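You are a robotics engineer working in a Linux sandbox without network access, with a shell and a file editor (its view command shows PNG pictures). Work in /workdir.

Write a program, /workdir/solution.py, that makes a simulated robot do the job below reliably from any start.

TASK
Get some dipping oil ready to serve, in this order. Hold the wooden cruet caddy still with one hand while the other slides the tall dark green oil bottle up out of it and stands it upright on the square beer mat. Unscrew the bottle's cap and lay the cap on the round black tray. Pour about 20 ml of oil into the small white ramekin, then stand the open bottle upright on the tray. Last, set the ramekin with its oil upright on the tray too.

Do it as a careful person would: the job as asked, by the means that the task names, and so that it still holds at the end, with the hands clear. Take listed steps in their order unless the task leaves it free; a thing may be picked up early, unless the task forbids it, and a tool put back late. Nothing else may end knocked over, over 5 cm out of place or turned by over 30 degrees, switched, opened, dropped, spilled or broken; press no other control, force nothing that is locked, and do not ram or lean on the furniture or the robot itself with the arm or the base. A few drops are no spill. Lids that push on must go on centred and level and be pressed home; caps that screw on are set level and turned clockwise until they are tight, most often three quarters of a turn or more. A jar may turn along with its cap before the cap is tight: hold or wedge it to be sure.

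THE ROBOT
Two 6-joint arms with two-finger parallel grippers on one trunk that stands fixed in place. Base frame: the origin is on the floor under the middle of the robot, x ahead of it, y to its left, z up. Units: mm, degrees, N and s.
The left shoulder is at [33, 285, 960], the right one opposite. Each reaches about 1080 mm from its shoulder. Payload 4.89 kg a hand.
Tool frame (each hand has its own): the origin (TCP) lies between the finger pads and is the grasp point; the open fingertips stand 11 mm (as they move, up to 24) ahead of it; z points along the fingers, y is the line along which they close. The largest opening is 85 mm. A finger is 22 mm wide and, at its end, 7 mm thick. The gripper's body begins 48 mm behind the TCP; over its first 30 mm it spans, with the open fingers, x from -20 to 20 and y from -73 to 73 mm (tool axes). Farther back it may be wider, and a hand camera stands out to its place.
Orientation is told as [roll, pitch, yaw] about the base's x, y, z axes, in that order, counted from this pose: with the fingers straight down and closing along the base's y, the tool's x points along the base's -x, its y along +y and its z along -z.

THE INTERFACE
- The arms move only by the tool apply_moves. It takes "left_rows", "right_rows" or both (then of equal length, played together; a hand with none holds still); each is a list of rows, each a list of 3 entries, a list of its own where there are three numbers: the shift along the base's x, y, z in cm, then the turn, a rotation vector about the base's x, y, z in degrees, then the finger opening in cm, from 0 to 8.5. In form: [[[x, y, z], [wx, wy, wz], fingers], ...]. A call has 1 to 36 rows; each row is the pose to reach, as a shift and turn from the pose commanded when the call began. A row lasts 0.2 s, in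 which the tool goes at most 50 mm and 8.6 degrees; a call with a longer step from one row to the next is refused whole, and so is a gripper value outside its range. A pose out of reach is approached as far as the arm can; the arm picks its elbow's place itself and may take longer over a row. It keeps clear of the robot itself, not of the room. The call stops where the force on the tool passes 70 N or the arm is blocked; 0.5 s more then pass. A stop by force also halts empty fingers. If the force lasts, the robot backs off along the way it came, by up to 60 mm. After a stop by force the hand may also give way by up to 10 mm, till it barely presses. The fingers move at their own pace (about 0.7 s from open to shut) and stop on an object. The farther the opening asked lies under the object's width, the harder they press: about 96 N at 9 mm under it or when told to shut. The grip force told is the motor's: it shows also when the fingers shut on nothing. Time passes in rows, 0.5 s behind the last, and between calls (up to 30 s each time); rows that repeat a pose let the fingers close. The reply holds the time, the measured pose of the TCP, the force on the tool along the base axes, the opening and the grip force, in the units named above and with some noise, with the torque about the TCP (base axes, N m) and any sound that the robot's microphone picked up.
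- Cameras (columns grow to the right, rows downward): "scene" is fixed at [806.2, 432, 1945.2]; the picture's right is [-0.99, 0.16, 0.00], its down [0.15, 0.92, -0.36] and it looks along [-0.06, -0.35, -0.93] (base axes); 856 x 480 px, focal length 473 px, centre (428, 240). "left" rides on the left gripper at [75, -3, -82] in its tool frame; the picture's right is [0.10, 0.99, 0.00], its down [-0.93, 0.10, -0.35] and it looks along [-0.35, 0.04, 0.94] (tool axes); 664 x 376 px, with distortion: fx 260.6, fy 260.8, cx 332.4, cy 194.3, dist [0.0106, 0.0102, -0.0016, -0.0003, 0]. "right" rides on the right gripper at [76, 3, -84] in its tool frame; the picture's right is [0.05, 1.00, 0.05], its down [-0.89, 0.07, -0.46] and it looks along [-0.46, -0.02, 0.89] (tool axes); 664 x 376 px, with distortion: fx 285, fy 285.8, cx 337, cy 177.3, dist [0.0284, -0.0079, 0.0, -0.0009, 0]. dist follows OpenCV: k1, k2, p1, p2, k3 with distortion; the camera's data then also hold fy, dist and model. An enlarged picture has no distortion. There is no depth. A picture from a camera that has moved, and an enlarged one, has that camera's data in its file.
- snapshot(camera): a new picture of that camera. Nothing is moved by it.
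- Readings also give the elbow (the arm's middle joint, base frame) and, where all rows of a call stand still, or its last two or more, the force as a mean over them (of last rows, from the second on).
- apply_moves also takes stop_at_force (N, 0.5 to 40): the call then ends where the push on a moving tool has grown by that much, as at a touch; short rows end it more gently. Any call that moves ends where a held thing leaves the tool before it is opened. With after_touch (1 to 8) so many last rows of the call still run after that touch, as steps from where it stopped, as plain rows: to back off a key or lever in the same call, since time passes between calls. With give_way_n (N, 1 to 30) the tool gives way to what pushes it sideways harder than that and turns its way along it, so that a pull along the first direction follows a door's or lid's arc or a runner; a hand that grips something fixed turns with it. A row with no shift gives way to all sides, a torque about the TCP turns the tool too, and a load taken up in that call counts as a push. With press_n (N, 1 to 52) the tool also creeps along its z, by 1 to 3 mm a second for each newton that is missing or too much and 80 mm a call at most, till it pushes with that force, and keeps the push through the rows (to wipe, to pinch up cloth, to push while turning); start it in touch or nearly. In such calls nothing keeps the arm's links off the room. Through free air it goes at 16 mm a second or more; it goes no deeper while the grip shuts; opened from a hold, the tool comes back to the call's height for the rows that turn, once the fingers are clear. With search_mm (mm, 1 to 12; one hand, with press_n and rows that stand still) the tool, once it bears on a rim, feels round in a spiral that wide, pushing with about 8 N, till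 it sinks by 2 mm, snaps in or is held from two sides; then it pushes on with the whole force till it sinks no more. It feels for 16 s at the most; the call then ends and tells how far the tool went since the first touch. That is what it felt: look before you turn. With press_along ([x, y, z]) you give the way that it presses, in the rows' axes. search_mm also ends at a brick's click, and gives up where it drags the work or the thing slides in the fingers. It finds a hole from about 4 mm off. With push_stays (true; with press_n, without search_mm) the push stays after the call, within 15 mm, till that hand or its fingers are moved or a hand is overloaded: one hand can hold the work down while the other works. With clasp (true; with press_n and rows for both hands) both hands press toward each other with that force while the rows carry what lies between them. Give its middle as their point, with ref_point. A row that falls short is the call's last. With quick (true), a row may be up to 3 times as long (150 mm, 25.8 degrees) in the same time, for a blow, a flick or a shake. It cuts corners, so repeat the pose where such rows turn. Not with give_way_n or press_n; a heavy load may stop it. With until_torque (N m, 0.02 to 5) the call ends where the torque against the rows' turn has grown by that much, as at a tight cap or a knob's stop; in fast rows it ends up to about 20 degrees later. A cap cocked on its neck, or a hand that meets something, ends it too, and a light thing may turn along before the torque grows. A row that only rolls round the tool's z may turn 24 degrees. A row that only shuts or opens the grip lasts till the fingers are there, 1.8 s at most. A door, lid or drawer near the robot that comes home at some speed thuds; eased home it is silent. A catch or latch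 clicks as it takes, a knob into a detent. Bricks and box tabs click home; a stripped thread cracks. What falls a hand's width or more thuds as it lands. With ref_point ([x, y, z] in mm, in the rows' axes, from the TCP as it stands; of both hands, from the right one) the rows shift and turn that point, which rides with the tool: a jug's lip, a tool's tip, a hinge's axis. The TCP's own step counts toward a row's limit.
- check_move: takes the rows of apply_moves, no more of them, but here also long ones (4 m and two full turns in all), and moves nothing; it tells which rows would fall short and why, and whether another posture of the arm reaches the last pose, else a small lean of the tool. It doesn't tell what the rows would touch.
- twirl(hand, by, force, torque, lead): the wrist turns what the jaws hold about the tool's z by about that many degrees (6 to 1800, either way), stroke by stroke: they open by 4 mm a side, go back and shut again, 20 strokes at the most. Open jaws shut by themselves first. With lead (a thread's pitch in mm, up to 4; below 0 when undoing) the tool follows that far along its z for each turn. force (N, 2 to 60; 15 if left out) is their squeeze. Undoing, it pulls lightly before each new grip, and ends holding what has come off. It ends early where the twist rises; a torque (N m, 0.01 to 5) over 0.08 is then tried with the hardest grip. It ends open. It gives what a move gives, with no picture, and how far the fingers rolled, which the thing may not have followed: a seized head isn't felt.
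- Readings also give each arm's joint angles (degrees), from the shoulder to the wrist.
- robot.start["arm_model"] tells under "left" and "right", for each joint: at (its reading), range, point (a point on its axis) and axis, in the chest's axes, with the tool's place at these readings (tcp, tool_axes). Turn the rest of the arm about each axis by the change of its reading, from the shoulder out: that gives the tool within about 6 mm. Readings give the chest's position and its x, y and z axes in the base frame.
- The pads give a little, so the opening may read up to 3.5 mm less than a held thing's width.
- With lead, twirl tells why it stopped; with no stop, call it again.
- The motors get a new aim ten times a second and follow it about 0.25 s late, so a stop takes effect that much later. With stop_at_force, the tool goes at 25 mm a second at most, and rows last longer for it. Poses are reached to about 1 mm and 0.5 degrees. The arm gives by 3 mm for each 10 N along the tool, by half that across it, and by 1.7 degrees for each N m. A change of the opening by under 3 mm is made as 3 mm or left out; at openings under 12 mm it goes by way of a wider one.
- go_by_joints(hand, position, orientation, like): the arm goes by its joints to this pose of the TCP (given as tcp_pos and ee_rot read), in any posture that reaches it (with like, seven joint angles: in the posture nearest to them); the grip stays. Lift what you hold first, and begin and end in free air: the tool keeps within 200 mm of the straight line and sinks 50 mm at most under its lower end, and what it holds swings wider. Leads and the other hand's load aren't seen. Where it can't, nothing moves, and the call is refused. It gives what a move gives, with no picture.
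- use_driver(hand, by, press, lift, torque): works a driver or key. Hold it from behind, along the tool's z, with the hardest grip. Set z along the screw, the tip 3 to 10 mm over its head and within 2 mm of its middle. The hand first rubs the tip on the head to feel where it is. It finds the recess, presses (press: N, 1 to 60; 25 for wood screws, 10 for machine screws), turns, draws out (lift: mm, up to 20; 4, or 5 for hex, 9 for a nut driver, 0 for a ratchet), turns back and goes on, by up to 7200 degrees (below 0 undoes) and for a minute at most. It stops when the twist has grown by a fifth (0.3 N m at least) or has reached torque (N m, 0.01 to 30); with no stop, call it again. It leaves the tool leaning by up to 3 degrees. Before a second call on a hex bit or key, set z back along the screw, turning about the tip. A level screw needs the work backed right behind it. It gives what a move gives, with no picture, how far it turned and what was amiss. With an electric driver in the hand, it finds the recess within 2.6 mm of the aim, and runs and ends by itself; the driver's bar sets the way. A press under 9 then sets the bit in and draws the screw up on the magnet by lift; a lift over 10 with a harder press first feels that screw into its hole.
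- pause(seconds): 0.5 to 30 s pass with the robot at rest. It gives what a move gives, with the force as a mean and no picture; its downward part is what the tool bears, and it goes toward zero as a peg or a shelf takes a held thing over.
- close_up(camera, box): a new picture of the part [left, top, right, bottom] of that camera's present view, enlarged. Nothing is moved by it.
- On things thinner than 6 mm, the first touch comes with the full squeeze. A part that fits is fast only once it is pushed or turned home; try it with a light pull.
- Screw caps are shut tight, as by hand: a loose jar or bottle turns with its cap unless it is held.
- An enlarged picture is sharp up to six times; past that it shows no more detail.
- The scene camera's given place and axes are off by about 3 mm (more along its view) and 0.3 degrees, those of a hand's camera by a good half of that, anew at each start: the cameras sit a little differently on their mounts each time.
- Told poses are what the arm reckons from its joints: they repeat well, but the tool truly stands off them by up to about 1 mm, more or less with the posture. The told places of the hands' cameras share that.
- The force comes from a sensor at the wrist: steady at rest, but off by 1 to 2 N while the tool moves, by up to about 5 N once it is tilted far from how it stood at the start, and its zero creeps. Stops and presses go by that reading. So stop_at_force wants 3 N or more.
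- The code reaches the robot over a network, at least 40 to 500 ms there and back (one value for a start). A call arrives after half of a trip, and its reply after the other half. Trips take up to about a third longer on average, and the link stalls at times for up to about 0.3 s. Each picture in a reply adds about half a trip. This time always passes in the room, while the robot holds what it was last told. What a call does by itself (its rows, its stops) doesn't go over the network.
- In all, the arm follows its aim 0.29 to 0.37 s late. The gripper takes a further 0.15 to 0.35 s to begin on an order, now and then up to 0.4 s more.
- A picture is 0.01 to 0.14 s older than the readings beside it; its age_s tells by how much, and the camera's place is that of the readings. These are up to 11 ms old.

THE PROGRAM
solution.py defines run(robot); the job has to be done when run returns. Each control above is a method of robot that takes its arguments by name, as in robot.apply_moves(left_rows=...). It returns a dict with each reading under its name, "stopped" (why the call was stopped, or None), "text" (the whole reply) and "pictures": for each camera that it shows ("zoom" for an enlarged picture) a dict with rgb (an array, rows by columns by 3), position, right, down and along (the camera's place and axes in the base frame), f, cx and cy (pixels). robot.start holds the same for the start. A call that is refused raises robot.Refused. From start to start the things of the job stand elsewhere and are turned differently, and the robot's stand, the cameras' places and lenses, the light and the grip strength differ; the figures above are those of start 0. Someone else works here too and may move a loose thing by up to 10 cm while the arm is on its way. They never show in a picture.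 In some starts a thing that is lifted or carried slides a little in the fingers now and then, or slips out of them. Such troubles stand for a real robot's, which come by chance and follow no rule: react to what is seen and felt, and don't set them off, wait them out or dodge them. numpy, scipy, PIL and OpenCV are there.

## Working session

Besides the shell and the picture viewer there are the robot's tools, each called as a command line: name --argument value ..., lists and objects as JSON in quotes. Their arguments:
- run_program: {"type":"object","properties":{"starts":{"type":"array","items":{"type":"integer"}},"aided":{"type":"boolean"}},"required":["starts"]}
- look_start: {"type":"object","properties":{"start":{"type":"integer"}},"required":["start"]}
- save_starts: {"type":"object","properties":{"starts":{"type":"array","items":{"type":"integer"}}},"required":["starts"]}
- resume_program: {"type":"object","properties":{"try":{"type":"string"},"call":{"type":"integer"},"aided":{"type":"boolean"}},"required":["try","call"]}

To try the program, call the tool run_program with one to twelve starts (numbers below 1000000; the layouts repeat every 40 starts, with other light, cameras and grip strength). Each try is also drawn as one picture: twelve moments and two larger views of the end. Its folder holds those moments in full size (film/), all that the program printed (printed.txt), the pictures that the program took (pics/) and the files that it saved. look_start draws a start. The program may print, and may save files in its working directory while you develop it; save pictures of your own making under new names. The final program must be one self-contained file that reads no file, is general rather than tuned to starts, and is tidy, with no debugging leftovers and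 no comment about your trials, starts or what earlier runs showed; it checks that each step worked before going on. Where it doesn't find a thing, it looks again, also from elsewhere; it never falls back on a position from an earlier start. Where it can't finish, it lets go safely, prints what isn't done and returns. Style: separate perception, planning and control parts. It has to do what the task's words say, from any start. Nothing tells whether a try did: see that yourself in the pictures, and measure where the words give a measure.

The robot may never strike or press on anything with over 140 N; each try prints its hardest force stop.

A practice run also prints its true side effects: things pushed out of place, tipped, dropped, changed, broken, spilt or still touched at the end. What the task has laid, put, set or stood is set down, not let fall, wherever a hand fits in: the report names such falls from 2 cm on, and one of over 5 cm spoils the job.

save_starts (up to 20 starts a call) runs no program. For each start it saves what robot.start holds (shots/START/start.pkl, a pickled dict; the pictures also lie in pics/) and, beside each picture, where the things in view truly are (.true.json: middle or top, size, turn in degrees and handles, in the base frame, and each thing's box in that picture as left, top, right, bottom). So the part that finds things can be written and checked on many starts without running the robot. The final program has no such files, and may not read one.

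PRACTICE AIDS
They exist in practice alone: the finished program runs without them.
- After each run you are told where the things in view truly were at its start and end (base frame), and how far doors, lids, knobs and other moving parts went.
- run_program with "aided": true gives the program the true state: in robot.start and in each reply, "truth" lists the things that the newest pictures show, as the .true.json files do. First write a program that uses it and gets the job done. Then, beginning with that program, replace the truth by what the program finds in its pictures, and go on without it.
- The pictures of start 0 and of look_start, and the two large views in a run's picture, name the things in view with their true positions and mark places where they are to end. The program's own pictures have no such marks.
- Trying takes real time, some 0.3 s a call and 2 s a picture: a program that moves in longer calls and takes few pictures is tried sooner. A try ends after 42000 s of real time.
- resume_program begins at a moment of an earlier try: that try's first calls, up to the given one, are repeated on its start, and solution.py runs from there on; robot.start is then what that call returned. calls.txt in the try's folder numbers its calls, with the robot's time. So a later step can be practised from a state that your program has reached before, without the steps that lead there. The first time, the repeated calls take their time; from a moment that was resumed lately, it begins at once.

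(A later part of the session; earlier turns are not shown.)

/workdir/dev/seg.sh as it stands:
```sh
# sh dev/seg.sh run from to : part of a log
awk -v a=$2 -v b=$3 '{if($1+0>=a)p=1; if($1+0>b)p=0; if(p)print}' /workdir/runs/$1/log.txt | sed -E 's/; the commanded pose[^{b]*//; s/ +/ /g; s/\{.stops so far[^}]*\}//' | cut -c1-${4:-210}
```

```bash
cd /workdir && sed -n 331,650p parts/20_plan.py
```

```text
def plan_caddy_place(world):
    """The least turn and shift of the caddy that brings it and the bottle well within reach of both hands."""
    caddy, options = world.poses["caddy"], []
    nearer = azimuth(world.arms[OTHER[tray_hand(world)]].base - origin(caddy))
    shifts = [0 * EX] + [length * heading(nearer + aside) for length, aside in product((35, 70, 105, 140), (-70, -35, 0, 35))]
    for shift, angle in sorted(product(shifts, spread(75.0, 15.0)), key=lambda move: norm(move[0]) + 0.6 * abs(move[1])):
        slid = world.imagine("caddy", frame(shift) @ caddy @ turn(EZ, angle))
        ways = caddy_slides(world, slid.poses["caddy"])
        holds = ranked(steadying_holds(slid)) if ways else []
        if holds and caddy_returns(slid.imagine("bottle", frame(mat_spots(world)[0])), caddy):
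            options.append(replace(ways[0], merit=holds[0].merit))
            if holds[0].merit > 36.0 or len(options) > 8:
                break
    return best(options, "hold the caddy and draw out the bottle").destination


def caddy_returns(world, home):
    """Ways to slide the caddy back, as near to its first pose as it will go."""
    goals = blend(home, world.poses["caddy"], np.linspace(0.0, 0.3, 7))
    return next(filter(None, (caddy_slides(world, goal, 6.0) for goal in goals if in_place(goal, home))), [])


def in_place(pose, home, slack=1.0):
    change = inverse(home) @ pose
    return norm(origin(change)) < 25.0 * slack and abs(yaw_of(change)) < 15.0 * slack


def vacant(world, name, positions, gap, support=None):
    """The positions at which a thing would keep a gap from the other things."""
    radius, keep = norm(FOOTPRINTS[name]).max(), np.ones(len(positions), bool)
    for other in set(world.poses) - {name, support}:
        keep &= outside_hull(world.footprint(other), positions) > radius + gap
    return positions[keep & (cKDTree(world.clutter[:, :2]).query(positions[:, :2])[0] > radius + gap)]


def mat_spots(world):
    return world.position("mat") + np.vstack([MAT_THICKNESS * EZ, ring(13.0, MAT_THICKNESS, 7)[0]])


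def mat_stances(space, grip):
    """Ways to stand the bottle on the mat, off its middle only for the sake of reach."""
    spots = mat_spots(space.world)
    return stances(space, grip, spots[:1], 5.0) or stances(space, grip, spots[1:], 5.0)


def tray_room(world, name):
    """How far from the tray's middle a thing may be, standing on its flat floor."""
    return TRAY_RADIUS * norm(world.poses["tray"][:3, 0]) - norm(FOOTPRINTS[name]).max() - 16.0


def tray_spots(world, name):
    room = tray_room(world, name) - 22.0
    positions = np.vstack([ring(room, TRAY_FLOOR, 18)[0], ring(room / 2, TRAY_FLOOR, 7)[0]]) + world.position("tray")
    return vacant(world, name, positions, 22.0, "tray")


def tray_stances(space, grip):
    """Ways to set a held thing on the tray; the cap goes down aslant where the arm cannot reach otherwise."""
    spots = tray_spots(space.world, grip.thing)
    return stances(space, grip, spots) or (stances(space, LEANING_CAP_GRIP, spots) if grip.thing == "cap" else [])


def tray_grips(world, hand, name):
    """The grips with which a hand can set a thing on the tray; the bottle's body comes before its neck."""
    space, spots = Space(world, hand, [name], NO_BALLS), tray_spots(world, name)
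    grips = [grip for grip in GRIPS[name] if stances(space, grip, spots)]
    if not grips:
        raise Failure(f"no way was found to set the {name} on the tray")
    return BODY_GRIPS if grips[0] is BODY_GRIPS[0] and len(spots_to_take_from(world, hand, BODY_GRIPS)[0]) else grips


def table_spots(world, name, hands, count):
    """Up to so many free places on the table that these hands may reach, most of them near."""
    positions = grid(TABLE_X[::3], TABLE_Y[::3], [world.table_z])
    positions = positions[outside_hull(world.table, positions) < -norm(FOOTPRINTS[name]).max()]
    positions = vacant(world, name, positions, 14.0)
    stretch = np.max([norm((positions - world.arms[hand].base)[:, :2]) for hand in hands], 0)
    picked = np.int32(np.linspace(0.0, 1.0, count, endpoint=False) ** 1.25 * np.sum(stretch < MAX_STRETCH))
    return positions[np.isin(np.argsort(np.argsort(stretch)), picked)]


def tray_hand(world):
    return min(HANDS, key=lambda hand: norm(world.position("tray") - world.arms[hand].base))


def ramekin_access(world):
    """The merit of the best way to take up the ramekin."""
    return top_merit(take for hand, grip in product(HANDS, RIM_GRIPS)
                     for take in stances(Space(world, hand, ["ramekin"]), grip, world.position("ramekin")))


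def ramekin_prospect(world):
    """The merit of the best way to get the ramekin onto the tray, straight or by passing it on."""
    spots, grips = tray_spots(world, "ramekin")[::2], RIM_GRIPS[::3]
    merits = [way.merit for hand in HANDS for way in carrying(world, hand, grips, spots)]
    space = Space(world, tray_hand(world), ["ramekin"])
    return max(merits or [end.merit - 10.0 for grip in grips for end in stances(space, grip, spots, 20.0)], default=-100.0)


def plan_place(world, hand, ends, prospect, wanted):
    """Chooses among ways to set down a hand's load, also by the prospect of the world that each would leave."""
    here, options = world.tools[hand], []
    ends = favour_direct(Space(world, hand), here, ends)
    for end in ranked(replace(end, merit=end.merit - 0.01 * norm(origin(end.path[0] - here))) for end in ends):
        if prospect is None:
            return end
        if len(options) < 6 and all(norm(origin(end.place - other.place)) > 70.0 for other in options):
            options.append(replace(end, merit=end.merit + prospect(world.imagine(end.grip.thing, end.place))))
    return best(options, wanted)


def plan_tray_place(world, hand, grip):
    """Where to set a thing on the tray so that there is still a way to set down the ramekin."""
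    prospect = None if grip.thing == "ramekin" else ramekin_prospect
    return plan_place(world, hand, tray_stances(Space(world, hand), grip), prospect, f"set the {grip.thing} on the tray")


def top_merit(options):
    return max((option.merit for option in options), default=-np.inf)


def rated_spots(spots, options_at):
    """Those of the places at which there are options, and the best merit at each."""
    merits = np.array([top_merit(options_at(spot)) for spot in spots])
    return spots[np.isfinite(merits)], merits[np.isfinite(merits)]


def spots_to_take_from(world, hand, grips):
    """Places on the table from which a hand can take a thing with one of the grips, and their merits."""
    space = Space(world, hand, [grips[0].thing], NO_BALLS)
    return rated_spots(table_spots(world, grips[0].thing, HANDS, 150),
                       lambda spot: (take for grip in grips for take in stances(space, grip, spot, 15.0)))


def spots_to_pour_at(world, hand):
    """Places on the table at which a hand can pour into the ramekin, and their merits."""
    def ways_at(spot):
        later = world.imagine("ramekin", frame(spot))
        later.held[hand] = "bottle", BODY_GRIPS[0].pose
        return [replace(way, merit=0.6 * way.merit) for way in pourings(later, hand, 1)]

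    return rated_spots(table_spots(world, "ramekin", [hand], 30), ways_at)


def relay_stances(space, grip, spots, merits):
    """Ways to set a thing down at one of the places, rated by that and by the merit of the place."""
    return [replace(give, merit=min(give.merit, merit) + 0.2 * give.merit)
            for spot, merit in zip(spots, merits) for give in stances(space, grip, spot)]


def plan_resting_place(world, hand, grip, prospect):
    """Where a thing is easily set down near by, on the table, the mat or the tray."""
    name = grip.thing
    spots = np.vstack([table_spots(world, name, [hand], 120), tray_spots(world, name),
                       vacant(world, name, mat_spots(world)[:1], 14.0, "mat")])
    ends = [replace(end, merit=end.merit - 0.05 * norm(origin(end.place) - world.position(name)))
            for end in stances(Space(world, hand), grip, spots, 15.0)]
    return plan_place(world, hand, ends, prospect, f"set down the {name}")


def free_drop(world, hand):
    """How far a hand's load is over the ground, or None if it cannot be set straight down there."""
    name, space = world.held[hand][0], Space(world, hand)
    pose = world.poses[name]
    drop = origin(pose)[2] - world.ground(origin(pose))
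    way = slide(EZ, np.linspace(0.0, -drop, 12)) @ world.tools[hand]
    clear = (angle_between(pose[:3, 2], EZ) < 5.0 and outside_hull(world.table, world.footprint(name)).max() < 0
             and space.distance(space.sweep(way, world.gear(hand))).min() > 6.0
             and np.isfinite(space.rate(way_in(way[-1:], 75.0), gripper_balls(85.0))[0]))
    return drop if clear else None


def over_cap(bottle, yaw):
    """The tool pose(s) that grip the cap of a bottle."""
    return bottle @ upright((CAP_TOP - CAP_HEIGHT) * EZ, yaw - yaw_of(bottle)) @ CAP_GRIP.pose


def cap_stances(space, bottle):
    """Ways to take hold of the cap with room for the wrist to go round."""
    poses = over_cap(bottle, np.arange(-180.0, 180.0, 10.0))
    pose = poses[np.abs(space.arm.posture(poses)[0][:, 5]).argmin()]
    gear = np.vstack(placed(turn(EZ, np.arange(0.0, 360.0, 45.0)), gripper_balls(CAP_GRIP.opening)))
    merit = space.rate(way_in(pose, CAP_GRIP.reach)[None, ::6], gear)[0]
    return [Stance(merit, space.hand, CAP_GRIP, way_in(pose, LIFT)[::-6])] if np.isfinite(merit) else []


def plan_unscrewing(world, hand, grip):
    """Where to hold the bottle, just over the table, for the other hand to reach its cap from above."""
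    holder, opener = Space(world, hand), Space(world, OTHER[hand], ["bottle"], NO_BALLS)
    spots = grid(TABLE_X[::4], TABLE_Y[::4], [world.table_z + 30.0])
    stretch = norm((spots - opener.arm.base)[:, :2])
    spots = vacant(world, "bottle", spots[(stretch > 600.0) & (stretch < 800.0)], 15.0, "mat")
    costs = 0.15 * np.maximum(outside_hull(world.table, spots) + 20.0, 0) + 0.02 * norm(spots - holder.arm.base)
    options = []
    for index in np.argsort(costs):
        if len(options) < 10 and cap_stances(opener, frame(spots[index])):
            poses = upright(spots[index], np.arange(-120.0, 120.1, 10.0)) @ grip.pose
            merits = holder.rate(poses[:, None], grip.gear) - costs[index]
            if np.isfinite(merits.max()):
                pose = poses[merits.argmax()]
                beside = Space(world, OTHER[hand], ["bottle"], holder.sweep(pose, gripper_balls(grip.width)))
                options += [Stance(merits.max() + stance.merit, hand, grip, pose[None])
                            for stance in cap_stances(beside, frame(spots[index]))]
    return best(options, "bring the cap within reach")


POUR_TILTS = np.arange(40.0, 105.0, 4.0)


@dataclass
class Pouring:
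    """A way to pour: the tool keeps a yaw and a pitch, and rolls to one side."""
    merit: float
    hand: str
    yaw: float
    pitch: float
    side: int

    def poses(self, world, tilts):
        """Tool poses that lean the bottle by these angles with its mouth low over the ramekin."""
        bottle = inverse(world.held[self.hand][1])
        rolls = self.side * np.arange(0.0, 171.0, 2.0)
        leans = angle_between((tool_axes(self.yaw, self.pitch, rolls) @ bottle)[:, :3, 2], EZ)
        tools = tool_axes(self.yaw, self.pitch, np.interp(tilts, leans, rolls))
        along = (tools @ bottle)[..., :3, 2]
        rise, run = along[..., 2], norm(along[..., :2])
        height = np.maximum(RAMEKIN_HEIGHT + 32.0, TRAY_RIM + 10.0 + 27.0 * run + BOTTLE_HEIGHT * rise)
        mouth = world.position("ramekin") + height[..., None] * EZ - 5.0 * unit(along * (1, 1, 0))
        return frame(mouth - origin(tools @ bottle) - BOTTLE_HEIGHT * along) @ tools


class Dosing:
    """Plans the dashes in which the oil is poured: for each the bottle leans on briefly and comes back."""

    WANTED, ENOUGH = 20.0, 18.5     # ml
    FLOW = 4.5                      # ml a second that a dash should give
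    YIELD = 22.0                    # ml that one more degree lets out of the bottle when it is about level
    SWING = 7.0

    def __init__(self):
        self.oil, self.tilt = 0.0, 67.0

    @property
    def rows(self):
        """How many rows the next dash stays at its full lean."""
        return int(np.clip((self.WANTED - self.oil) / 6.0, 1, 3))

    def dash(self):
        """The bottle's lean, row by row, with a rest in which the oil settles."""
        if self.tilt > POUR_TILTS[-1]:
            raise Failure("no more oil comes")
        return self.tilt - self.SWING * np.r_[1.0, 0.6, 0.15, [0.0] * self.rows, 0.5, [1.0] * 10]

    def note(self, oil):
        """Sets the next lean by what the last dash gave."""
        dose = max(oil - self.oil, 0.0)
        flow = dose / ((self.rows + 0.7) * ROW_TIME)
        step = np.interp(self.tilt, (60.0, 73.0, 80.0, 83.0), (7.0, 5.0, 2.0, 1.1))
        self.tilt += step if oil < 0.3 else min((dose + 2.0 * (self.FLOW - flow)) / self.YIELD, 0.5) * step
        self.oil = oil


def viewpoints(space, target, distances, elevations, width):
    """Tool poses from which the hand's camera has a clear sight of a target, with their merits."""
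    distance, elevation, yaw = grid(distances, elevations, np.arange(-170.0, 180.0, 10.0)).T
    eyes = target + distance[:, None] * -tool_axes(yaw, elevation)[:, :3, 2]
    axes = tool_axes(yaw, elevation + 10.0)
    poses = frame(eyes - origin(axes @ space.arm.mount)) @ axes
    merits = space.rate(poses[:, None], gripper_balls(85.0), np.where(origin(poses)[:, 0] > ROOM_START, 0.0, -np.inf))
    alive, share = np.isfinite(merits), np.linspace(0.03, 0.9, 30)
    rays = balls_at(target + share[:, None] * (eyes[alive, None] - target), width * (1 - share))
    merits[alive] += np.where(space.distance(rays).min(-1) > 0, -0.04 * distance[alive], -np.inf)
    return poses, merits


def plan_watch(world, pouring):
    """The pose, with its merit, from which the free hand best sees the oil rise in the ramekin."""
    poses = pouring.poses(world, POUR_TILTS[::2])
    sweep = Space(world, pouring.hand).sweep(poses, world.gear(pouring.hand))
    target = world.position("ramekin") + 8.0 * EZ
    watcher = OTHER[pouring.hand]
    sight_space = Space(world, watcher, ["ramekin", "bottle"], np.vstack(sweep[5:8]))
    views, merits = viewpoints(sight_space, target, (240, 330, 440, 580, 740), (40, 48, 56), 26.0)
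    merits = Space(world, watcher, ["bottle"], np.vstack(sweep)).rate(views[:, None], gripper_balls(85.0), merits)
    body = origin(poses[6] @ inverse(world.held[pouring.hand][1])) - target
    aside = np.abs(wrap(azimuth(origin(views) - target) - azimuth(body)))
    merits += np.interp(aside, (0, 70, 125, 180), (0, 21, 21, 11))
    return views[merits.argmax()], merits.max()


def pourings(world, hand, count=5):
    """The best few ways to pour that the other hand can watch."""
    ways = [Pouring(0.0, hand, *way) for way in product(range(-130, 131, 10), (25, 35, 45, 55), (1, -1))]
    paths = np.array([way.poses(world, POUR_TILTS) for way in ways])
    merits, options = Space(world, hand, ["ramekin"]).rate(paths, world.gear(hand)), []
    for index in np.argsort(-merits)[:np.isfinite(merits).sum()]:
        way = ways[index]
        if sum(np.isfinite(option.merit) for option in options) < count and not any(
                way.side == other.side and abs(way.yaw - other.yaw) < 15 for other in options):
            way.merit = merits[index] + 0.4 * plan_watch(world, way)[1]
            options.append(way)
    return [way for way in options if np.isfinite(way.merit)]


def plan_lookout(world, hand, others):
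    """A pose back from the table, out of the other arm's way, from which the hand overlooks the work."""
    side = -world.arms[hand].sign
    positions = grid((420, 500), world.middle[1] + side * np.arange(140.0, 600.0, 60.0),
                     world.table_z + np.array([480.0, 600.0]))
    poses = frame(positions) @ tool_axes(azimuth(world.middle + 100.0 * EX - positions), 62.0)
    usual = np.array([500.0, 0.6 * world.middle[1] + side * 330.0, world.table_z + 480.0])
    merits = 8.0 * (norm(positions - origin(world.tools[hand])) < 10.0) - 0.03 * norm(positions - usual)
    merits = Space(world, hand, others=others + (0, 0, 0, 25.0)).rate(poses[:, None], gripper_balls(85.0), merits)
    if not np.isfinite(merits.max()):
        raise Failure(f"the {hand} hand finds no place to wait")
    return poses[merits.argmax()]
```

run_program --starts '[161,162,163,165,166]' --aided true

```text
start 161: the program ran to its end; ended at 221 s after 164 calls; force stops 0; side effects: oil cruet tipped; picture: runs/031_start161/film.png
truly, at the start (base frame, mm): cruet caddy middle [1033.0, -6.0, 945.0], turned 76.0 degrees; tall oil bottle middle [1022.0, -34.0, 917.0], turned 64.0 degrees; beer mat middle [889.0, -210.0, 753.0], turned -170.0 degrees; round tray middle [807.0, 302.0, 765.0], turned 107.0 degrees; ramekin middle [726.0, -242.0, 775.0], turned 74.0 degrees
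truly, at the end (base frame, mm): cruet caddy middle [1034.0, -5.0, 945.0], turned 75.0 degrees; tall oil bottle middle [1056.0, -334.0, 779.0], turned -99.0 degrees; beer mat middle [888.0, -210.0, 753.0], turned -170.0 degrees; round tray middle [807.0, 302.0, 765.0], turned 107.0 degrees; ramekin middle [726.0, -242.0, 775.0], turned 74.0 degrees
truly, parts that move: menu left panel turns from 172 (shut) to 0 (open) degrees: 41 at the start, 41 to 41 on the way, 41 at the end; menu right panel turns from 172 (shut) to 0 (open) degrees: 43 at the start, 43 to 43 on the way, 43 at the end
#36 FALSIFIED mat bottle [ 80.1 -55.2   0. ]
#59 FALSIFIED bottle take [77.2 14.1  0. ]
#62 MOVED tall oil bottle [ 890. -211.  911.] by [ 175.  -65. -131.] tilt 91
#62 MOVED lid [ 890. -211. 1060.] by [ 323.  -87. -282.] tilt 91
#63 MOVED tall oil bottle [1065. -276.  780.] by [ -9. -58.  -1.] tilt 90
#63 MOVED lid [1213. -298.  778.] by [ -9. -59.   2.] tilt 90
#77 Trying to unscrew the cap: the bottle is not to be seen
#94 Trying to unscrew the cap: the bottle is not to be seen
#111 Trying to unscrew the cap: the bottle is not to be seen
#128 Trying to unscrew the cap: the bottle is not to be seen
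#145 Trying to unscrew the cap: the bottle is not to be seen
#162 Trying to unscrew the cap: the bottle is not to be seen
#164 Not done: unscrew the cap; lay the cap on the tray; pour the oil; stand the bottle on the tray; set the ramekin on the tray

start 162: the program ran to its end; ended at 479 s after 316 calls; force stops 0; side effects: oil cruet tipped; picture: runs/031_start162/film.png
truly, at the start (base frame, mm): cruet caddy middle [943.0, 56.0, 928.0], turned 110.0 degrees; tall oil bottle middle [949.0, 12.0, 900.0], turned -59.0 degrees; beer mat middle [954.0, -306.0, 737.0], turned 167.0 degrees; round tray middle [808.0, 413.0, 748.0], turned -85.0 degrees; ramekin middle [698.0, -228.0, 759.0], turned -99.0 degrees
truly, at the end (base frame, mm): cruet caddy middle [943.0, 55.0, 928.0], turned 110.0 degrees; tall oil bottle middle [884.0, 319.0, 774.0], turned -119.0 degrees; beer mat middle [954.0, -306.0, 737.0], turned 167.0 degrees; round tray middle [808.0, 411.0, 748.0], turned -84.0 degrees; ramekin middle [815.0, 433.0, 763.0], turned -137.0 degrees
truly, parts that move: menu left panel turns from 172 (shut) to 0 (open) degrees: 41 at the start, 41 to 41 on the way, 41 at the end; menu right panel turns from 172 (shut) to 0 (open) degrees: 43 at the start, 43 to 43 on the way, 43 at the end
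#20 FALSIFIED caddy take [-15.4 -82.6   0. ]
#37 FALSIFIED mat bottle [-18.8  92.1   0. ]
#90 FALSIFIED tray cap [ -8.2 -68.7   0. ]
#172 slid [-5.5  4.7  0.2  0. ] 23
#209 slid [ -1.5 -16.2  -0.7   0. ] 19
#237 FALSIFIED tray bottle [ 17.4 -56.2   0. ]
#247 slid [ 3.6 13.   1.2  0. ] 52
#278 FALSIFIED ramekin take [ 50.3 -55.7   0. ]
#288 FALSIFIED tray ramekin [ 50.8 -67.    0. ]
#290 MOVED tall oil bottle [723. 367. 896.] by [ 160.  -51. -121.] tilt 87
#290 MOVED lid [769. 308. 751.] by [ 14. -28.   0.] tilt 0
#290 Trying to set the ramekin on the tray: the left hand did not arrive (it fell short)
#297 Trying to set the ramekin on the tray: the left hand did not arrive (it fell short)
#309 MOVED ramekin [815. 440. 779.] by [  0.  -7. -16.] tilt 0
#316 Done, with about 21 ml of oil in the ramekin.

start 163: the program ran to its end; ended at 456 s after 302 calls; force stops 0; side effects: none; picture: runs/031_start163/film.png
truly, at the start (base frame, mm): cruet caddy middle [949.0, 20.0, 937.0], turned -85.0 degrees; tall oil bottle middle [955.0, 62.0, 908.0], turned 170.0 degrees; beer mat middle [913.0, -195.0, 745.0], turned 9.0 degrees; round tray middle [745.0, 470.0, 756.0], turned -162.0 degrees; ramekin middle [754.0, 35.0, 767.0], turned 90.0 degrees
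truly, at the end (base frame, mm): cruet caddy middle [949.0, 20.0, 937.0], turned -85.0 degrees; tall oil bottle middle [660.0, 420.0, 905.0], turned -135.0 degrees; beer mat middle [913.0, -195.0, 745.0], turned 9.0 degrees; round tray middle [745.0, 470.0, 756.0], turned -162.0 degrees; ramekin middle [776.0, 476.0, 771.0], turned 85.0 degrees
truly, parts that move: menu left panel turns from 172 (shut) to 0 (open) degrees: 41 at the start, 41 to 41 on the way, 41 at the end; menu right panel turns from 172 (shut) to 0 (open) degrees: 43 at the start, 43 to 43 on the way, 43 at the end
#34 FALSIFIED mat bottle [-50.4 -22.4   0. ]
#60 FALSIFIED bottle take [-59.9  21.3   0. ]
#116 FALSIFIED ramekin pour [ 0.2 69.9  0. ]
#127 Trying to pour the oil: the ramekin is not where it was
#234 FALSIFIED tray bottle [ 53.  -49.7   0. ]
#283 FALSIFIED tray ramekin [83.   4.9  0. ]
#302 Done, with about 20 ml of oil in the ramekin.

start 165: the program ran to its end; ended at 596 s after 330 calls; force stops 0; side effects: none; picture: runs/031_start165/film.png
truly, at the start (base frame, mm): cruet caddy middle [1021.0, -64.0, 934.0], turned -19.0 degrees; tall oil bottle middle [987.0, -38.0, 906.0], turned -106.0 degrees; beer mat middle [858.0, -210.0, 742.0], turned -34.0 degrees; round tray middle [799.0, 355.0, 753.0], turned 123.0 degrees; ramekin middle [857.0, -369.0, 765.0], turned 55.0 degrees
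truly, at the end (base frame, mm): cruet caddy middle [1026.0, -65.0, 934.0], turned -17.0 degrees; tall oil bottle middle [710.0, 408.0, 902.0], turned -55.0 degrees; beer mat middle [858.0, -210.0, 742.0], turned -34.0 degrees; round tray middle [799.0, 355.0, 753.0], turned 123.0 degrees; ramekin middle [741.0, 286.0, 768.0], turned -172.0 degrees
truly, parts that move: menu right panel turns from 172 (shut) to 0 (open) degrees: 43 at the start, 43 to 43 on the way, 43 at the end; menu left panel turns from 172 (shut) to 0 (open) degrees: 41 at the start, 41 to 41 on the way, 41 at the end
#35 FALSIFIED mat bottle [-50.6  68.6   0. ]
#47 Trying to stand the bottle on the beer mat: the bottle is not on the mat
#51 FALSIFIED bottle take [ 15.3 -65.1   0. ]
#104 FALSIFIED tray cap [ 95.6 -10.    0. ]
#124 FALSIFIED ramekin pour [ 73.6 -15.7   0. ]
#134 MOVED ramekin [ 857. -369.  765.] by [ 34. -43.   0.] tilt 0
#144 Trying to pour the oil: the ramekin is not where it was
#253 FALSIFIED tray bottle [ 62.3 -57.6   0. ]
#301 FALSIFIED ramekin take [-57.5   2.9   0. ]
#310 FALSIFIED tray ramekin [ 21.6 -89.3   0. ]
#330 Done, with about 19 ml of oil in the ramekin.

start 166: the program ran to its end; ended at 470 s after 324 calls; force stops 0; side effects: oil cruet tipped; spilled 12 ml or g; something was spilt; picture: runs/031_start166/film.png
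truly, at the start (base frame, mm): cruet caddy middle [818.0, -5.0, 928.0], turned -113.0 degrees; tall oil bottle middle [840.0, 28.0, 900.0], turned 161.0 degrees; beer mat middle [1018.0, -222.0, 737.0], turned -52.0 degrees; round tray middle [861.0, 348.0, 747.0], turned -86.0 degrees; ramekin middle [802.0, -227.0, 759.0], turned -97.0 degrees; lid middle [840.0, 28.0, 1049.0], turned 161.0 degrees
truly, at the end (base frame, mm): cruet caddy middle [818.0, -5.0, 928.0], turned -112.0 degrees; tall oil bottle middle [842.0, 436.0, 768.0], turned 148.0 degrees; beer mat middle [1018.0, -222.0, 737.0], turned -52.0 degrees; round tray middle [861.0, 348.0, 747.0], turned -86.0 degrees; ramekin middle [899.0, 370.0, 763.0], turned -128.0 degrees
truly, parts that move: menu left panel turns from 172 (shut) to 0 (open) degrees: 41 at the start, 41 to 41 on the way, 41 at the end; menu right panel turns from 172 (shut) to 0 (open) degrees: 43 at the start, 43 to 43 on the way, 43 at the end
#36 FALSIFIED mat bottle [-31.9  59.    0. ]
#104 FALSIFIED tray cap [63.   1.6  0. ]
#124 FALSIFIED ramekin pour [ 92.8 -32.6   0. ]
#139 slid [-3.7  4.6 -1.   0. ] 26
#139 Trying to pour the oil: the bottle has slid in the fingers
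#295 FALSIFIED ramekin take [  3.5 -72.9   0. ]
#305 FALSIFIED tray ramekin [ 75.2 -55.    0. ]
#307 MOVED tall oil bottle [758. 290. 896.] by [  84.  146. -128.] tilt 89
#324 Done, with about 21 ml of oil in the ramekin.
```

```bash
cd /workdir && sh dev/seg.sh 031_start165 122 146 | cut -c1-200; echo; sh dev/seg.sh 031_start165 34 48 | cut -c1-200; echo; sh dev/seg.sh 031_start162 286 310 | cut -c1-200
```

```text
122 249.4 l set_fingers 2 [ 500.1 306.7 1221.3] F [ 0.6 -1.2 0. ] M [0.15, 0.01, 0.05] w 85.3 
 see ramekin l#123:1.00/1.00 s#124:0.98/1.00 2 [ 858.4 -370.4 741.3] err [ 1.4 -1.4 -0.7] sd [2.5 2.6 2. ]
!! FALSIFIED ramekin pour [ 73.6 -15.7 0. ]
125 253.6 r carry 7 [731.6 0.3 891.7] F [-1.5 0.1 -5.9] M [0.01, -0.31, -0.09] w 51.8 bottle off [3.8 0.5 0.8] tilt 8.0/8
 slide r l#126 r#127 [-0.7 -0.2 0.2 0. ] -2.71 
128 258.4 r carry 7 [ 769.4 -126.1 890.6] F [-1.5 -0.5 -6.2] M [0.07, -0.37, -0.01] w 51.8 bottle off [3.1 0.8 1.7] tilt 16.1/16
 slide r l#129 r#130 [-0.7 1.1 0. 0. ] -2.26 
131 263.2 r carry 7 [ 806.9 -252.6 889.1] F [-1.2 -1. -6.4] M [0.1, -0.34, 0.06] w 51.8 bottle off [3.7 0.4 1.7] tilt 24.2/24
 slide r l#132 r#133 [-0.4 0.4 0.4 -0. ] -2.00 
!! MOVED ramekin [ 857. -369. 765.] by [ 34. -43. 0.] tilt 0
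134 268.1 r carry 7 [ 844.2 -379.1 887.7] F [-1.1 -1.1 -6.8] M [0.07, -0.31, 0.05] w 51.8 bottle off [2.9 0.3 0.8] tilt 32.2/32
 slide r l#135 r#136 [-1. 2.2 0.1 0. ] -1.15 
137 272.9 r carry 7 [ 881.7 -504.9 886.4] F [-0.3 -1.1 -7.3] M [0.06, -0.34, 0.06] w 51.8 bottle off [3.7 0.4 1.2] tilt 39.8/40
 slide r r#138 l#139 [-2.9 5.7 0.4 0. ] 9.62 
140 280.0 l travel 18 [ 738.8 -269.6 1015.3] F [ 0.5 -2.1 0.9] M [0.27, 0.07, 0.16] w 85.3 
141 282.4 r lean 7 [ 902.8 -555.1 860.1] F [-0.4 -1.2 -7.2] M [0.09, -0.34, 0.08] w 51.8 bottle off [3.4 1.1 1.7] tilt 60.0/60
 see ramekin l#142:0.98/1.00 s#143:0.98/1.00 2 [ 893.1 -410.7 741.8] err [ 2.1 1.3 -0.2] sd [2.9 2.7 2. ]
144 286.1 r lean 8 [ 842.8 -529.6 886.5] F [-0.1 -1.5 -6.7] M [0.12, -0.27, 0.1] w 51.8 bottle off [2.9 1. 1.3] tilt 40.3/40
!! Trying to pour the oil: the ramekin is not where it was
 slide r l#145 r#146 [-1.1 0.8 0.4 0. ] 1.81 

34 72.6 r lift 10 [ 893. -55.5 1128.5] F [-1.4 -0.2 -5.1] M [-0.03, -0.14, -0.05] w 21.6 bottle off [ 2.2 -0.3 -0.7] tilt 0.4/0
 see mat s#35:1.00/1.00 1 [ 858.4 -210.6 741.1] err [ 0.4 -0.6 -0.1] sd [2.9 2.9 2.1]
!! FALSIFIED mat bottle [-50.6 68.6 0. ]
36 75.2 r carry 5 [ 846. -98.5 1090.2] F [-0.8 -0.1 -5.5] M [-0.03, -0.17, -0.05] w 21.6 bottle off [ 2.1 -0.2 -0.1] tilt 0.3/0
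 slide r r#37 [-1. -0. 2.4 -0. ] -0.09 
38 78.3 r carry 5 [ 801.3 -143.9 1051.3] F [-0.5 0. -5.4] M [-0.04, -0.14, -0.06] w 21.6 bottle off [2.7 0.6 0.1] tilt 0.3/0
 slide r r#39 [-0.9 -0. 1.8 -0. ] -0.07 
 see mat 0 [ 807.8 -142. 741.1] err [-50.2 68. -0.1] sd [2.9 2.9 2.1]
40 80.6 r put 1 [ 800. -143. 1051.3] F [-0.4 0.1 -5.5] M [-0.04, -0.15, -0.07] w 21.6 bottle off [ 2.2 0.5 -0.9] tilt 0.4/0
41 84.7 r lower 33 [ 800.2 -142.9 1013.9] F [-0.7 -0.3 -2.1] M [0.01, -0.27, -0.04] w 21.6 stopped in row 17 (right hand): the force on the tool changed by as much as was askedbottle off [ 2.1 -0.4 -0
42 86.7 r set_fingers 2 [ 800.3 -143. 1013.9] F [-1. -0.2 0.4] M [-0.03, -0.18, -0.03] w 46.1 
43 88.7 r release 5 [ 739.4 -153.5 1035.9] F [-0.5 0. 0.3] M [-0.02, -0.18, -0.07] w 46.1 
44 90.5 l set_fingers 2 [1041.6 18.7 915.3] F [ 0.8 -2.8 2. ] M [0.33, 0.05, 0.18] w 34.6 
45 92.5 l release 5 [1008.3 58. 934.6] F [ 1.5 -3. 2.2] M [0.36, 0.11, 0.12] w 34.6 
 see bottle r#46:0.95/0.48 1 [ 808.9 -143.1 742.6] err [ 2.9 -0.1 1.1] sd [2.7 1.9 2.6]
 see mat s#47:1.00/0.88 1 [ 858.4 -210.5 741.1] err [ 0.4 -0.5 -0.1] sd [5.5 5.5 2.4]
!! Trying to stand the bottle on the beer mat: the bottle is not on the mat
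48 98.1 l travel 17 [ 500.2 306.9 1220.4] F [ 0.6 -1. 0.6] M [0.16, 0.03, 0.03] w 34.6 

286 444.6 l reach_in 11 [ 718.1 -192.5 786.8] F [1.1 1.1 0.8] M [-0.16, 0.14, -0.1] w 32.0 
287 446.6 l set_fingers 2 [ 718. -192.4 787.7] F [ 0.7 -0.2 3.4] M [-0.39, 0.32, -0.04] w 7.6 
288 448.1 l lift 4 [ 718.8 -192.4 821.9] F [-0.1 1.5 -2.5] M [-0.14, -0.08, -0.08] w 7.2 ramekin off [-0. -2.6 3.2] tilt 0.6/3
!! FALSIFIED tray ramekin [ 50.8 -67. 0. ]
289 454.2 l carry 21 [616.6 370.9 888.7] F [ 0.5 0.9 -2. ] M [-0.09, -0.03, -0.06] w 7.2 ramekin off [-0.7 -1.6 3.2] tilt 0.3/3
!! MOVED tall oil bottle [723. 367. 896.] by [ 160. -51. -121.] tilt 87
!! MOVED lid [769. 308. 751.] by [ 14. -28. 0.] tilt 0
290 457.0 l carry 10 [843. 396.9 839.8] F [-8.1 8.8 27.2] M [-0.8, 1.28, -0.52] w 7.2 ramekin off [-2. -1.2 2.3] tilt 1.8/10
!! Trying to set the ramekin on the tray: the left hand did not arrive (it fell short)
 see tray r#291:NONE s#292:0.86/0.71 l#293:NONE 1 [806.4 407.6 735.5] err [-1.6 -4.4 -1. ] sd [6.5 7.3 2.5]
 see bottle r#294:NONE 0 [724.3 361.3 741.5] err [-158.7 45.3 123. ] sd [2. 1.8 2.2]
 see cap r#295:0.91/0.92 s#296:1.00/1.00 2 [780.9 278.7 737.2] err [-2.1 -1.3 -2.8] sd [3.8 4.5 2.3]
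297 460.7 l carry 5 [859.1 438.7 811.6] F [ 0.7 0.3 -2.1] M [-0.01, -0.03, -0.04] w 6.8 ramekin off [-5.8 -1.4 0.3] tilt 2.0/25
!! Trying to set the ramekin on the tray: the left hand did not arrive (it fell short)
 see tray r#298:NONE s#299:0.87/0.76 1 [806.5 407.7 735.6] err [-1.5 -3.3 -0.9] sd [4.7 5.2 3.2]
 see bottle r#300:NONE 0 [724.3 361.3 741.5] err [-160.7 41.3 124. ] sd [2. 1.8 2.2]
 see cap s#301:1.00/1.00 r#302:0.85/0.92 2 [780.9 278.7 737.2] err [-2.1 -0.3 -2.8] sd [2.8 3.4 2.7]
303 463.5 l carry 2 [857.1 443.1 826. ] F [ 1.3 0.5 -2.6] M [-0.07, 0.04, -0.07] w 6.8 ramekin off [-5.8 -2. 0.6] tilt 0.1/27
 see tray r#304:0.57/0.85 s#305:0.85/0.76 2 [805.5 409. 736.7] err [-2.5 -2. 0.2] sd [3.5 4.1 3.3]
306 464.9 l put 1 [856. 444.1 826.4] F [ 1.3 0.8 -2.3] M [-0.09, 0.07, -0.08] w 6.8 ramekin off [-6. -1.1 1. ] tilt 0.1/27
307 467.0 l lower 33 [856.5 443.7 806. ] F [ 0.7 0.5 -1.5] M [-0.03, 0.06, -0.03] w 6.8 stopped in row 8 (left hand): the force on the tool changed by as much as was asked
308 468.1 l lower 28 [856.6 443.6 806. ] F [ 0.8 0.4 -1.5] M [0.0, 0.05, -0.02] w 6.8 stopped in row 3 (left hand): the force on the tool changed by as much as was asked
!! MOVED ramekin [815. 440. 779.] by [ 0. -7. -16.] tilt 0
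309 469.9 l set_fingers 2 [856.7 443.5 806. ] F [0.6 0.5 0.1] M [-0.06, 0.06, -0.01] w 32.0 
310 471.4 l release 4 [858.8 459.1 853.3] F [ 0.5 0.3 -0.1] M [-0.01, 0.07, -0.04] w 32.0 
 see ramekin l#311:1.00/0.88 s#312:0.95/0.95 2 [815.7 437.4 742.7] err [0.7 4.4 2.7] sd [1.6 1.6 1.7]
 see tray r#313:0.68/0.92 s#314:0.90/0.85 2 [806. 408.7 737.2] err [-2. -2.3 0.7] sd [3. 3.6 3.3]
== leave the caddy in its place
== take the hands away
```

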